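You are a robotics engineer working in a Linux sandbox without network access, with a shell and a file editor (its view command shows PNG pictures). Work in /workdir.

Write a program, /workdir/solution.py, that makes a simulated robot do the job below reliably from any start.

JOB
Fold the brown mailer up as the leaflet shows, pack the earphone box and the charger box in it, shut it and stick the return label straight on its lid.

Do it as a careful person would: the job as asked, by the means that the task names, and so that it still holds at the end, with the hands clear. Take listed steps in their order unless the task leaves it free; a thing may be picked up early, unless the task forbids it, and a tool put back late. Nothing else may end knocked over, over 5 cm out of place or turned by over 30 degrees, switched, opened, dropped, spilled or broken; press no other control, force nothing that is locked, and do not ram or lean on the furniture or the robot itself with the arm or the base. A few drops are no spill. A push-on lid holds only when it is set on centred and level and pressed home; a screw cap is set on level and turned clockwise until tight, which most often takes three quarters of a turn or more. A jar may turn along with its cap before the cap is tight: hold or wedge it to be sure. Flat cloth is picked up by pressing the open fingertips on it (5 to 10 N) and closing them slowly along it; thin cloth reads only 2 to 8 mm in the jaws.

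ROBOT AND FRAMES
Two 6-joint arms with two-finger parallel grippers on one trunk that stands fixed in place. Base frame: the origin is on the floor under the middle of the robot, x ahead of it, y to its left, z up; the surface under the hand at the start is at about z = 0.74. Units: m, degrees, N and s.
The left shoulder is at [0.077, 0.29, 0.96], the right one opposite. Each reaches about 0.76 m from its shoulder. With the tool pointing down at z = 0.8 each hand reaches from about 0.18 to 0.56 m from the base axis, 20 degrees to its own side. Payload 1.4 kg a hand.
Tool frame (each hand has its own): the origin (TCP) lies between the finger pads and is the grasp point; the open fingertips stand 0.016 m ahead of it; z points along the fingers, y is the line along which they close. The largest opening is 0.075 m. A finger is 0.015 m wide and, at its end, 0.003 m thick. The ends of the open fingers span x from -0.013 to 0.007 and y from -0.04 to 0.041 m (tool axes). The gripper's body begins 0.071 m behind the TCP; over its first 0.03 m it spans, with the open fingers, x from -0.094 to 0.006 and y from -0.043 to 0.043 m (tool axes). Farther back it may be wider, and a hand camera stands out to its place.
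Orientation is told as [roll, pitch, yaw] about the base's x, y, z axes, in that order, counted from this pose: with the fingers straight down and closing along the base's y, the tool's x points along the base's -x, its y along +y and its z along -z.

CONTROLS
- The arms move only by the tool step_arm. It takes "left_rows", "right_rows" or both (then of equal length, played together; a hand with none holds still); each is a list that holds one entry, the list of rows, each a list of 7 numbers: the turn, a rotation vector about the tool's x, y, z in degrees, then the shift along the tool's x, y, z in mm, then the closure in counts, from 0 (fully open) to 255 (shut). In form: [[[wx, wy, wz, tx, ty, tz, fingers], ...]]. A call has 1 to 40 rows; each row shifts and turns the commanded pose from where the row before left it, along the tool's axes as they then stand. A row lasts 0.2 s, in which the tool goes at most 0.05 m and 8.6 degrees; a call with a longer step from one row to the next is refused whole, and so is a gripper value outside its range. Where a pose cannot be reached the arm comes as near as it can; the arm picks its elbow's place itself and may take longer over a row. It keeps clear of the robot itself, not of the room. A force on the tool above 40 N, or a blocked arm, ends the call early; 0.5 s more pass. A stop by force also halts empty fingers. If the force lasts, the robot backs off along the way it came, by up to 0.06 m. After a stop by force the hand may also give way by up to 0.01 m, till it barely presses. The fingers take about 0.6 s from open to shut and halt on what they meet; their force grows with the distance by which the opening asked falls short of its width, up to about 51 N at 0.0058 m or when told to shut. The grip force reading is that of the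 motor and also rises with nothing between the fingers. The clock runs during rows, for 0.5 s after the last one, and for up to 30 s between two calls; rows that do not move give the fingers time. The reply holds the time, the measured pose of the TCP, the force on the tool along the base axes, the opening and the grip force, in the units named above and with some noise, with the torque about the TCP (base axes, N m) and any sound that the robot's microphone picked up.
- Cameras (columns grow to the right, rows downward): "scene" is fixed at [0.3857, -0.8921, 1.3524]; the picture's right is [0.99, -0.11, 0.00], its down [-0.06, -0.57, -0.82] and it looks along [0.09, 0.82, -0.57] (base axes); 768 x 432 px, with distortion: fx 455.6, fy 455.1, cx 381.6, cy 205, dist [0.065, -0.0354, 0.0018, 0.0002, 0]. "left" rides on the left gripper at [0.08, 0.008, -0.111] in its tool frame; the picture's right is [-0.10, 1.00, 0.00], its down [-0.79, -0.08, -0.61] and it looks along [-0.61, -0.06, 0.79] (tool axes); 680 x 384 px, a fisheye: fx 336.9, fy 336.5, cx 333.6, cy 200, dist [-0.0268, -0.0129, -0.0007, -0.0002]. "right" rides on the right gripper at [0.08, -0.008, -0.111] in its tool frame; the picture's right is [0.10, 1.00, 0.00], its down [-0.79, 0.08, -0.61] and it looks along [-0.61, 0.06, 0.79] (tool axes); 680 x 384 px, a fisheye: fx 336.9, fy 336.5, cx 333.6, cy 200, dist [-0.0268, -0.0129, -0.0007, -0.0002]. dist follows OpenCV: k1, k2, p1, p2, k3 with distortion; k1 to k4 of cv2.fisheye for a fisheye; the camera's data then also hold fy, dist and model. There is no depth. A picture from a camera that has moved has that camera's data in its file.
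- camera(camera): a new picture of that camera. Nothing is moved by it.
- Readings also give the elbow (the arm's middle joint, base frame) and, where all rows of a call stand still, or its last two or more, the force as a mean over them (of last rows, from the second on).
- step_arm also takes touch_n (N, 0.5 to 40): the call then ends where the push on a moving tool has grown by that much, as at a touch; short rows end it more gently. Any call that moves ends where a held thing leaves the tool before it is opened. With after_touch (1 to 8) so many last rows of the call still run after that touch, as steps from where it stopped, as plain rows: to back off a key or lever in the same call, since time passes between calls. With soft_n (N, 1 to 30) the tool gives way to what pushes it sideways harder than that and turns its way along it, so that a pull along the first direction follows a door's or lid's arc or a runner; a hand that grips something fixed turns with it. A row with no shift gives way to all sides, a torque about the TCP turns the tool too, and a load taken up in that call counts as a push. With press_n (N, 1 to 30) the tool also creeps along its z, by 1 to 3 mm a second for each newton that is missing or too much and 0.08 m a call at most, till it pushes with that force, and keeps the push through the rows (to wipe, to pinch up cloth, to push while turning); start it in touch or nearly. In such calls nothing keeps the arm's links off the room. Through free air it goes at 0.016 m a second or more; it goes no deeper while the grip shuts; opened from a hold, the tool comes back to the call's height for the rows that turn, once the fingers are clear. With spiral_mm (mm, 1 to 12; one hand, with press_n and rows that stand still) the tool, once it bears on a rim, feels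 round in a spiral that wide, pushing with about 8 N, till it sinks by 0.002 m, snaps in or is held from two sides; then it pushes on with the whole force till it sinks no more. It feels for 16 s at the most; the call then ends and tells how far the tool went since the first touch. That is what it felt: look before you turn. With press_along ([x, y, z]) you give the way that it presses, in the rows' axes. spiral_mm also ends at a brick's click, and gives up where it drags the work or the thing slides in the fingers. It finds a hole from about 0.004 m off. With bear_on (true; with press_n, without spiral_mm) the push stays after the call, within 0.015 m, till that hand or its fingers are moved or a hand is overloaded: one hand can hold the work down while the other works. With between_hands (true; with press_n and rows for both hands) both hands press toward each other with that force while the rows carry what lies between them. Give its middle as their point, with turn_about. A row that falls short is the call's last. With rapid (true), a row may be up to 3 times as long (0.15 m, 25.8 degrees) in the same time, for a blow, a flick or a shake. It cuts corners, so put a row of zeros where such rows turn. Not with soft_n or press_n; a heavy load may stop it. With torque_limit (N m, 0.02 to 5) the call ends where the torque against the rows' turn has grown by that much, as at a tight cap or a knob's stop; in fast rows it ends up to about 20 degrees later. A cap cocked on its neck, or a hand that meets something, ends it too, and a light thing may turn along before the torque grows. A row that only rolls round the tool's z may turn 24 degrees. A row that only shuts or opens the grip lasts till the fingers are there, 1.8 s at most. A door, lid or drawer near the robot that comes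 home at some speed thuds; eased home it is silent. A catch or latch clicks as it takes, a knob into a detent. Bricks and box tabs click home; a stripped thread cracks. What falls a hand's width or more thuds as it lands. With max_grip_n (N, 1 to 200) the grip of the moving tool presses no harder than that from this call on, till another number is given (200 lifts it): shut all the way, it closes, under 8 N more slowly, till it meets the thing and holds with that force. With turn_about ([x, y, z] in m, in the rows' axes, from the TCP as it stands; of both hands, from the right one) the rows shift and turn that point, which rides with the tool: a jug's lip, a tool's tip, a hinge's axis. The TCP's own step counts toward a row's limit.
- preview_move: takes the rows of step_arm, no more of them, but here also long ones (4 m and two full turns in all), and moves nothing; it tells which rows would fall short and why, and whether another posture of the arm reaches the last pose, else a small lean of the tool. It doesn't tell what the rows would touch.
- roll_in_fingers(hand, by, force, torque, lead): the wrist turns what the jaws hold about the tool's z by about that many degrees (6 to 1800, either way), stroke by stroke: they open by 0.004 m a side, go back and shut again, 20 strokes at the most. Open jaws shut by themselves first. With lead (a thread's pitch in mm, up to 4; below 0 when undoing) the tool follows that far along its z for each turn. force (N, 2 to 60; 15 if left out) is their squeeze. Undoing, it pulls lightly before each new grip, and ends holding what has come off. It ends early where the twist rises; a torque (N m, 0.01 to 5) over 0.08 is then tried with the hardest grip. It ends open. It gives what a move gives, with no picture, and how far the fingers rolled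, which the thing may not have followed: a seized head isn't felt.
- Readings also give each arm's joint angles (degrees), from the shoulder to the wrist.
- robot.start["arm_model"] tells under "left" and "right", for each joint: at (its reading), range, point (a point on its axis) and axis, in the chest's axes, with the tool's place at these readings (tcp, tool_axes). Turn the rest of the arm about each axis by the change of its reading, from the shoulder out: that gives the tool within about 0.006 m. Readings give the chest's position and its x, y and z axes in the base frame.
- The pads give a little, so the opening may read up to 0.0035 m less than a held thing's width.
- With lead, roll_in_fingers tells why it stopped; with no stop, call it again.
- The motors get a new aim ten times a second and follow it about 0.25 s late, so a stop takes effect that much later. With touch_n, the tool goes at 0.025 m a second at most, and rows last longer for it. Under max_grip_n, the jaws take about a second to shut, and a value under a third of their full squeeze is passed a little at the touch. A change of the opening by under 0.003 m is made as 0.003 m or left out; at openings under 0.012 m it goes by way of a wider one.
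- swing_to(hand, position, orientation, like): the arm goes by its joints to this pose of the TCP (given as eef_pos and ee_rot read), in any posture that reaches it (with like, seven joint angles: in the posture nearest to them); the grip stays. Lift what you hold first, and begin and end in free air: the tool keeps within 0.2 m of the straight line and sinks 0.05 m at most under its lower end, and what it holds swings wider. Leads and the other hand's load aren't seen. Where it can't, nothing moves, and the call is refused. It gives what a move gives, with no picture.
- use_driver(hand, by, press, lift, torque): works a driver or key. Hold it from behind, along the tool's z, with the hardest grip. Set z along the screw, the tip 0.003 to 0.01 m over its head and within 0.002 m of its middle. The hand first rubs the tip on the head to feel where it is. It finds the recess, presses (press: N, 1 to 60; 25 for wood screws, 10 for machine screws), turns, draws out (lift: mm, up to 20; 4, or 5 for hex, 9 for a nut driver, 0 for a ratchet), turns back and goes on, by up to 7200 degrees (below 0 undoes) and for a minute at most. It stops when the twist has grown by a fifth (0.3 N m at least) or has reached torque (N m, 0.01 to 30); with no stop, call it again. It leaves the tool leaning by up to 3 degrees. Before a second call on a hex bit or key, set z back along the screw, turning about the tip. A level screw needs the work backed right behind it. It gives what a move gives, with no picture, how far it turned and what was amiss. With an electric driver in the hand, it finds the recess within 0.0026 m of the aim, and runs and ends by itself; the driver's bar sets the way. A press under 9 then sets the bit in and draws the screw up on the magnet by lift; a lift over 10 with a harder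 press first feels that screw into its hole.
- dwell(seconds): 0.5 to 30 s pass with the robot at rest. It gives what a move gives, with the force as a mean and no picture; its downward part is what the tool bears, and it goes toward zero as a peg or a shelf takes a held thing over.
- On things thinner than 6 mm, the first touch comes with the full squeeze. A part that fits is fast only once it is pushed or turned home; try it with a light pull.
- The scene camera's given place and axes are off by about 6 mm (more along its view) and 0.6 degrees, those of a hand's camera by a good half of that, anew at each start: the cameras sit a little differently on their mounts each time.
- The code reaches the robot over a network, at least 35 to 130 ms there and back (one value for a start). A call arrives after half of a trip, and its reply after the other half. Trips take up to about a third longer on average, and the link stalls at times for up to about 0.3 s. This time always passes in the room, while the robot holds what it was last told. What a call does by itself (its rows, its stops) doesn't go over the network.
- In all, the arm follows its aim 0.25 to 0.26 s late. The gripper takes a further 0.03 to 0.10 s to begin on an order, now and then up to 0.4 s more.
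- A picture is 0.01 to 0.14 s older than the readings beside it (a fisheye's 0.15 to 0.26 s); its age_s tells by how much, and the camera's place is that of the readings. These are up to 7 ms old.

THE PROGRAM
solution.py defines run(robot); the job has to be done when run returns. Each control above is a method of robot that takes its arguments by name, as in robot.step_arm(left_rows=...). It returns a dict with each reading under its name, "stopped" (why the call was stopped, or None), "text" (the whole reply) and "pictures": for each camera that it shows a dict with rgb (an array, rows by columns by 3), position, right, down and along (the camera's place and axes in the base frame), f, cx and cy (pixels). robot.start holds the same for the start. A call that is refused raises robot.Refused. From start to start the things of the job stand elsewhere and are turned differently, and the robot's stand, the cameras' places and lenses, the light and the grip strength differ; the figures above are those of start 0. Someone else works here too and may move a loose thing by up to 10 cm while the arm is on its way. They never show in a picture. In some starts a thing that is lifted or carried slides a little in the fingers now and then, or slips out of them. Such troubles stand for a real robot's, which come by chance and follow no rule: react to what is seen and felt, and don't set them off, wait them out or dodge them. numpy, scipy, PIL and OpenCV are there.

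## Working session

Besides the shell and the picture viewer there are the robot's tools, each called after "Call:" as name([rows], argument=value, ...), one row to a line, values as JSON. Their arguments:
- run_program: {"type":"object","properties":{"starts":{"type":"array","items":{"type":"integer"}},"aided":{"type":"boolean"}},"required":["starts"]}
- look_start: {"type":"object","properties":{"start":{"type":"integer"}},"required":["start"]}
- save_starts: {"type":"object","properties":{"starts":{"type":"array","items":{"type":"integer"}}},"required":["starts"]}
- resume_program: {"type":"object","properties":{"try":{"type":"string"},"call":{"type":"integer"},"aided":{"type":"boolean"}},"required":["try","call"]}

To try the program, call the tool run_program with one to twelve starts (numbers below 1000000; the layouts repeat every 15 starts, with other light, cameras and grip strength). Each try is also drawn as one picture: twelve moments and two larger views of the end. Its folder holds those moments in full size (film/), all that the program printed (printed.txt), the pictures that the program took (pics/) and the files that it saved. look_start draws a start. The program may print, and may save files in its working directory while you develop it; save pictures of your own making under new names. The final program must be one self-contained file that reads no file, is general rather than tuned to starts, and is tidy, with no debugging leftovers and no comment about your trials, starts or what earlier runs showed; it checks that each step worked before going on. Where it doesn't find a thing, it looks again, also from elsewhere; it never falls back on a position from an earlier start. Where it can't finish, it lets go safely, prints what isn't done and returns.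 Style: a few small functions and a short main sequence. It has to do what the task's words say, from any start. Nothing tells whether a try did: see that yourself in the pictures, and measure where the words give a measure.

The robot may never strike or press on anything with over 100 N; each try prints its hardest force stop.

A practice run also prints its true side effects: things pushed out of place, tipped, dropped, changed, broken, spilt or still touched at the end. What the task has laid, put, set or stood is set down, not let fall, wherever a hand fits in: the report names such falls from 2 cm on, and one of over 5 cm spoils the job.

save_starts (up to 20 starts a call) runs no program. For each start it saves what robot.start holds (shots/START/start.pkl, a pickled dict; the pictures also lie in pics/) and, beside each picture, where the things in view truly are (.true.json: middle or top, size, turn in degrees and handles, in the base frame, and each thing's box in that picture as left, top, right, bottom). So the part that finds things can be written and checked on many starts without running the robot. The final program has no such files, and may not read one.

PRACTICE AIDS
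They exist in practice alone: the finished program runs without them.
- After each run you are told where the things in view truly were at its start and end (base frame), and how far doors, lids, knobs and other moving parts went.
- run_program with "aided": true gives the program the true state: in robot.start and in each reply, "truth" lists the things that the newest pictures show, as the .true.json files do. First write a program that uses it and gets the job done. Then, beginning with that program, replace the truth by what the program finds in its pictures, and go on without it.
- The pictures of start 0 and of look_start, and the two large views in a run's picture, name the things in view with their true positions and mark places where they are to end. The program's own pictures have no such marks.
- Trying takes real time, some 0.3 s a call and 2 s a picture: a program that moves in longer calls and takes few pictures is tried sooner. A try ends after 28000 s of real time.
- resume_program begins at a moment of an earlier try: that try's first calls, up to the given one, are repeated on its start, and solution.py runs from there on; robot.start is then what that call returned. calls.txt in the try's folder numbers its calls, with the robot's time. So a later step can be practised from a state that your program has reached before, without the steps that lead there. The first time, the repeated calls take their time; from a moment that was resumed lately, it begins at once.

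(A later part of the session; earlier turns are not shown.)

View /workdir/pics/a.png

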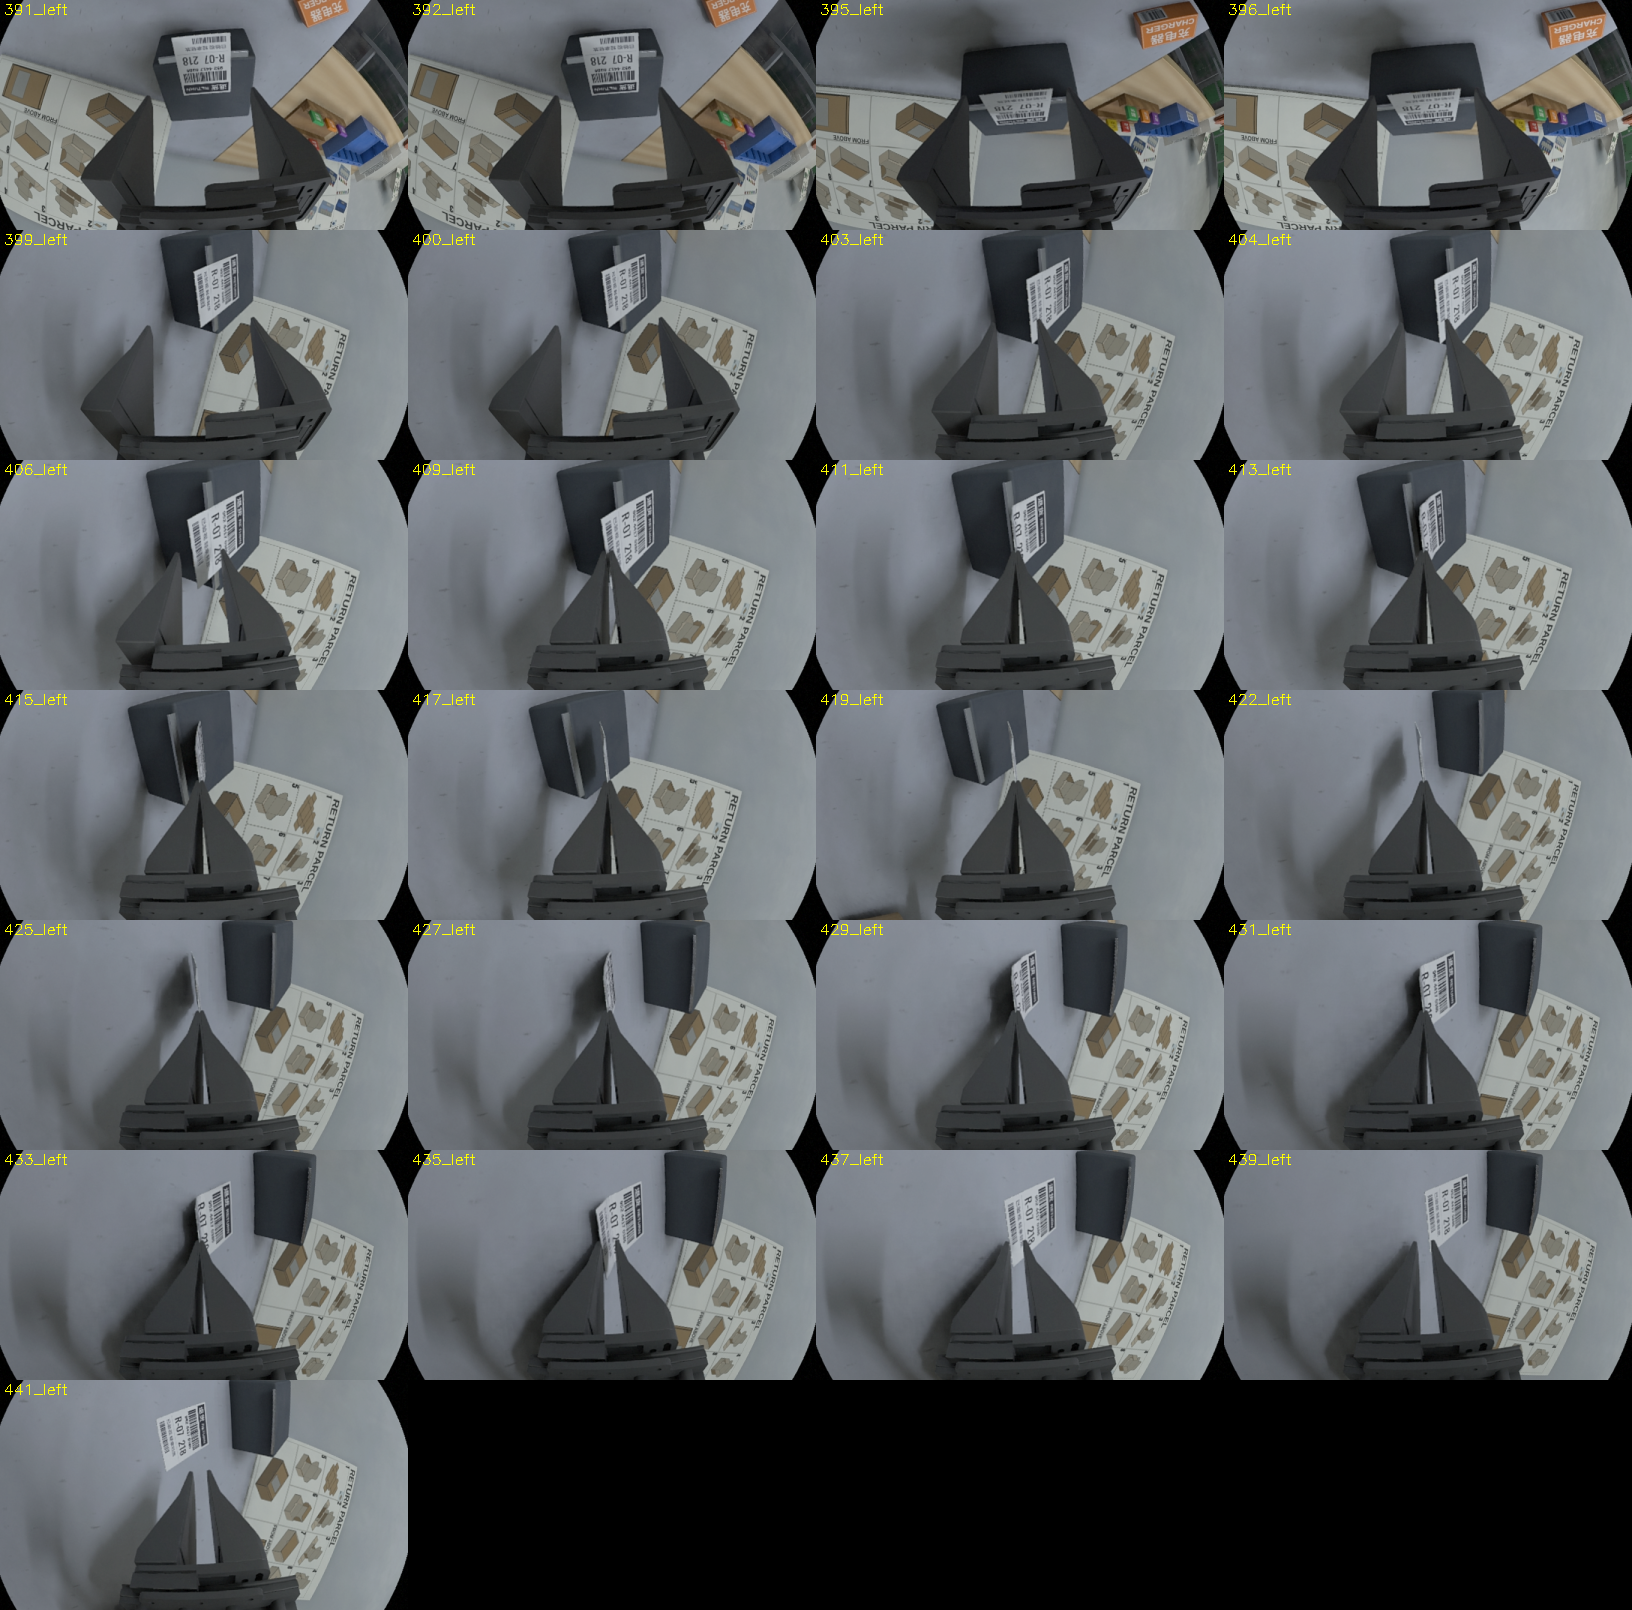

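```bash
cd /workdir; ls; wc -l *.py; cat core.py
```

```text
__pycache__
clear.py
core.py
dev.py
ikt.py
job.py
model.py
mont.py
old
ops.py
p.sh
pics
runs
search.py
shots
solution.py
st.py
start0
state
t1.py
t2.py
top.py
tt.py
   55 clear.py
  243 core.py
   76 dev.py
   14 ikt.py
  194 job.py
  140 model.py
   17 mont.py
  346 ops.py
   35 search.py
   26 solution.py
   18 st.py
   17 t1.py
    5 t2.py
   23 top.py
   20 tt.py
 1229 total
import cv2
import numpy as np
from scipy.optimize import least_squares
from scipy.spatial.transform import Rotation

TABLE = 0.74
CARD = 0.003
MM = 0.001
DOWN = np.diag([-1.0, 1.0, -1.0])
FRICTION = np.radians([.25, .68, .55, .35, .42, .36])
STIFFNESS = np.array([80, 80, 80, 10, 10, 10.])
EFFORT = np.array([4, 5, 4, 2, 2, 1.2]) / STIFFNESS
SAG = np.radians([0, .05, .22, .45, .1, .1])


class Failed(Exception):
    pass


# ---------------------------------------------------------------- geometry

def turn(vector):
    return cv2.Rodrigues(np.asarray(vector, float))[0]


def turn_of(R):
    return Rotation.from_matrix(R[:3, :3]).as_rotvec()


def rx(deg):
    return turn([np.radians(deg), 0, 0])


def ry(deg):
    return turn([0, np.radians(deg), 0])


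def rz(deg):
    return turn([0, 0, np.radians(deg)])


def pose(R=np.eye(3), p=(0, 0, 0)):
    M = np.eye(4)
    M[:3, :3], M[:3, 3] = R, p
    return M


def hinged(R, point):
    """A turn about a point that is given in mm."""
    return pose(R, (np.eye(3) - R) @ point * MM)


def inv(M):
    return pose(M[:3, :3].T, -M[:3, :3].T @ M[:3, 3])


def apply(M, points):
    return np.asarray(points, float) @ M[:3, :3].T + M[:3, 3]


def nudge(M, six):
    return M @ pose(turn(six[3:]), six[:3])


def blend(A, B, t):
    return pose(turn(turn_of(B @ inv(A)) * t) @ A[:3, :3], A[:3, 3] + (B[:3, 3] - A[:3, 3]) * t)


def unit(v):
    v = np.asarray(v, float)
    return v / np.linalg.norm(v, axis=-1, keepdims=True)


def frame(columns):
    U, _, V = np.linalg.svd(np.array(columns, float).T)
    return U @ V


def heading(M):
    return np.degrees(np.arctan2(M[1, 0], M[0, 0]))


def wrap(deg, period=360):
    return (deg + period / 2) % period - period / 2


# ---------------------------------------------------------------- arms

class Arm:
    """Kinematics of one arm, with the calibration from read to true joint angles."""

    def __init__(self, start, side):
        model, real = start['arm_model'][side], [0, 1, 3, 4, 5, 6]
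        chest = np.array(start['chest position'])
        self.side = side
        self.sign = 1 if side == 'left' else -1
        self.q0 = np.radians(model['at'])[real]
        self.range = np.radians(model['range'])[real]
        self.points = np.array(model['point'])[real] + chest
        self.axes = unit(np.array(model['axis'])[real])
        self.tool = pose(frame(model['tool_axes']), model['tcp'] + chest)
        self.offset = np.zeros(6)
        self.grip = 0
        self.q = self.q0
        self.read(start)
        self.mount = self.given_mount = inv(self.reading) @ camera_pose(start['pictures'][side])
        self.take_up()

    def chain(self, q):
        M, axes, points = np.eye(4), [], []
        for axis, point, angle in zip(self.axes, self.points, q - self.q0):
            axes.append(M[:3, :3] @ axis)
            points.append(apply(M, point))
            R = turn(axis * angle)
            M = M @ pose(R, point - R @ point)
        return M @ self.tool, np.array(axes), np.array(points)

    def fk(self, q):
        return self.chain(q)[0]

    def ik(self, M, q, bias=0.0, margin=.025):
        """Joint angles near q for the tool pose M, and the error that is left (m); the place counts before the turn."""
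        weight = np.array([1, 1, 1, .05, .05, .05])
        low, high = self.range[:, 0] + bias + margin, self.range[:, 1] + bias - margin
        q = np.clip(q, low, high)
        for _ in range(40):
            F, axes, points = self.chain(q)
            error = np.r_[M[:3, 3] - F[:3, 3], turn_of(M @ inv(F))] * weight
            J = np.vstack([np.cross(axes, F[:3, 3] - points).T, axes.T]) * weight[:, None]
            for _ in range(2):
                step = np.linalg.solve(J.T @ J + (1e-6 + error @ error) * np.eye(6), J.T @ error)
                J[:, (q <= low) & (step < 0) | (q >= high) & (step > 0)] = 0
            if np.abs(step).max() < 5e-5:
                break
            q = np.clip(q + step * min(1, .5 / np.abs(step).max()), low, high)
        return q, np.linalg.norm(error)

    def bias(self, q):
        """True less read joint angles: the offsets, and the sag under the arm's own weight."""
        F, axes, p = self.chain(q)
        loads = [((p[1] + p[2]) / 2, 14, 2), ((p[2] + p[3]) / 2, 10, 3), (p[4], 4.5, 4), ((2 * p[5] + F[:3, 3]) / 3, 9, 6)]
        torque = sum((np.cross(at - p, [0, 0, -weight]) * axes).sum(1) * (np.arange(6) < n) for at, weight, n in loads)
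        return self.offset + SAG * torque

    def read(self, reply):
        R = Rotation.from_euler('xyz', reply[self.side + '_ee_rot'], degrees=True).as_matrix() @ DOWN
        self.reading = pose(R, reply[self.side + '_eef_pos'])
        self.q = self.ik(self.reading, np.radians(reply[self.side + '_joint angles'])[[0, 1, 3, 4, 5, 6]], margin=-.1)[0]
        self.opening = reply[self.side + '_opening']
        self.force = np.array(reply[self.side + '_contact_force'])

    def take_up(self):
        """Goes on from where the arm stands, when its commanded pose is not known."""
        self.aim, self.wanted = self.reading, self.q
        self.lead, self.push, self.extra = np.zeros((3, 6))

    @property
    def now(self):
        return self.fk(self.q + self.bias(self.q))

    @property
    def goal(self):
        return self.fk(self.wanted + self.bias(self.wanted))

    def reaches(self, M, margin=.06):
        return self.ik(M, self.wanted, self.offset, margin)[1] < 2e-4

    def advance(self, M, push):
        """The step of the command that takes the tool to the true pose M, pushing with that force.

        Each joint is led by its friction."""
        bias = self.bias(self.wanted)
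        q, self.shortfall = self.ik(M, self.wanted + bias, bias)
        q = q - bias
        self.lead = np.clip(self.lead + 4 * (q - self.wanted), -FRICTION, FRICTION)
        F, axes, points = self.chain(q)
        load = (np.cross(axes, apply(F, (0, 0, .016)) - points) @ push[:3] + axes @ push[3:]) / STIFFNESS
        aim = self.fk(np.clip(q + self.lead + load + self.extra, self.range[:, 0] + .01, self.range[:, 1] - .01))
        step = inv(self.aim) @ aim
        self.aim, self.wanted, self.push = aim, q, push
        return step

    def rows(self, step, parts):
        poses = [blend(np.eye(4), step, i / parts) for i in range(parts + 1)]
        steps = [inv(A) @ B for A, B in zip(poses, poses[1:])]
        return [[*np.degrees(turn_of(S)).tolist(), *(S[:3, 3] / MM).tolist(), self.grip] for S in steps]


# ---------------------------------------------------------------- cameras

def camera_pose(picture):
    return pose(frame([picture['right'], picture['down'], picture['along']]), picture['position'])


def project(picture, camera, points):
    x, y, z = apply(inv(camera), np.atleast_2d(points)).T
    k = picture['dist']
    if picture['model'] == 'fisheye':
        r = np.hypot(x, y) + 1e-12
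        angle = np.arctan2(r, z)
        a2 = np.minimum(angle, 1.4) ** 2
        scale = angle * (1 + a2 * (k[0] + a2 * (k[1] + a2 * (k[2] + a2 * k[3])))) / r
        x, y = x * scale, y * scale
    else:
        x, y = x / np.maximum(z, 1e-3), y / np.maximum(z, 1e-3)
        r2 = np.minimum(x * x + y * y, 1.5)
        scale = 1 + r2 * (k[0] + r2 * (k[1] + r2 * k[4]))
        x, y = (x * scale + 2 * k[2] * x * y + k[3] * (r2 + 2 * x * x),
                y * scale + 2 * k[3] * x * y + k[2] * (r2 + 2 * y * y))
    return np.c_[picture['f'] * x + picture['cx'], picture['fy'] * y + picture['cy']]


def rays(picture, camera, pixels):
    K = np.array([[picture['f'], 0, picture['cx']], [0, picture['fy'], picture['cy']], [0, 0, 1]])
    undo = cv2.fisheye.undistortPoints if picture['model'] == 'fisheye' else cv2.undistortPoints
    xy = undo(np.asarray(pixels, float).reshape(-1, 1, 2), K, np.array(picture['dist'], float)).reshape(-1, 2)
    return unit(np.c_[xy, np.ones(len(xy))] @ camera[:3, :3].T)


def on_level(picture, camera, pixels, z):
    v = rays(picture, camera, pixels)
    return camera[:3, 3] + v * ((z - camera[2, 3]) / v[:, 2:])


def sample(image, pixels):
    pixels = pixels.astype(np.float32)
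    return cv2.remap(image, pixels[..., 0], pixels[..., 1], cv2.INTER_LINEAR, borderValue=(np.nan,) * 3)


def mount_shift(picture, arm):
    """How far the hand camera sits from its given place, from where the two fingertips show."""
    grey, zoom, tips = cv2.GaussianBlur(picture['rgb'].astype(np.float32).mean(2), (0, 0), .5), 6, []
    for side in (-1, 1):
        u, v = project(picture, arm.given_mount, [.0065, side * (arm.opening / 2 + MM), .015])[0].astype(int) - (35, 30)
        patch = cv2.resize(grey[v:v + 70, u:u + 70], None, fx=zoom, fy=zoom, interpolation=cv2.INTER_CUBIC)
        dark = patch < (np.percentile(patch, 3) + np.median(patch)) / 2
        _, labels, stats, _ = cv2.connectedComponentsWithStats(dark.astype(np.uint8))
        rows, columns = np.nonzero(labels == 1 + stats[1:, 4].argmax())
        top = np.array([columns[rows < rows.min() + 3 * zoom].mean(), rows.min()])
        tips.append((top + .5) / zoom - .5 + (u, v))
    a, b = rays(picture, arm.given_mount, tips)
    depth = np.linalg.lstsq(np.c_[-a, b], [0, arm.opening + 3.2 * MM, 0], rcond=None)[0]
    return (.0065, 0, .015) - arm.given_mount[:3, 3] - (a * depth[0] + b * depth[1]) / 2
```

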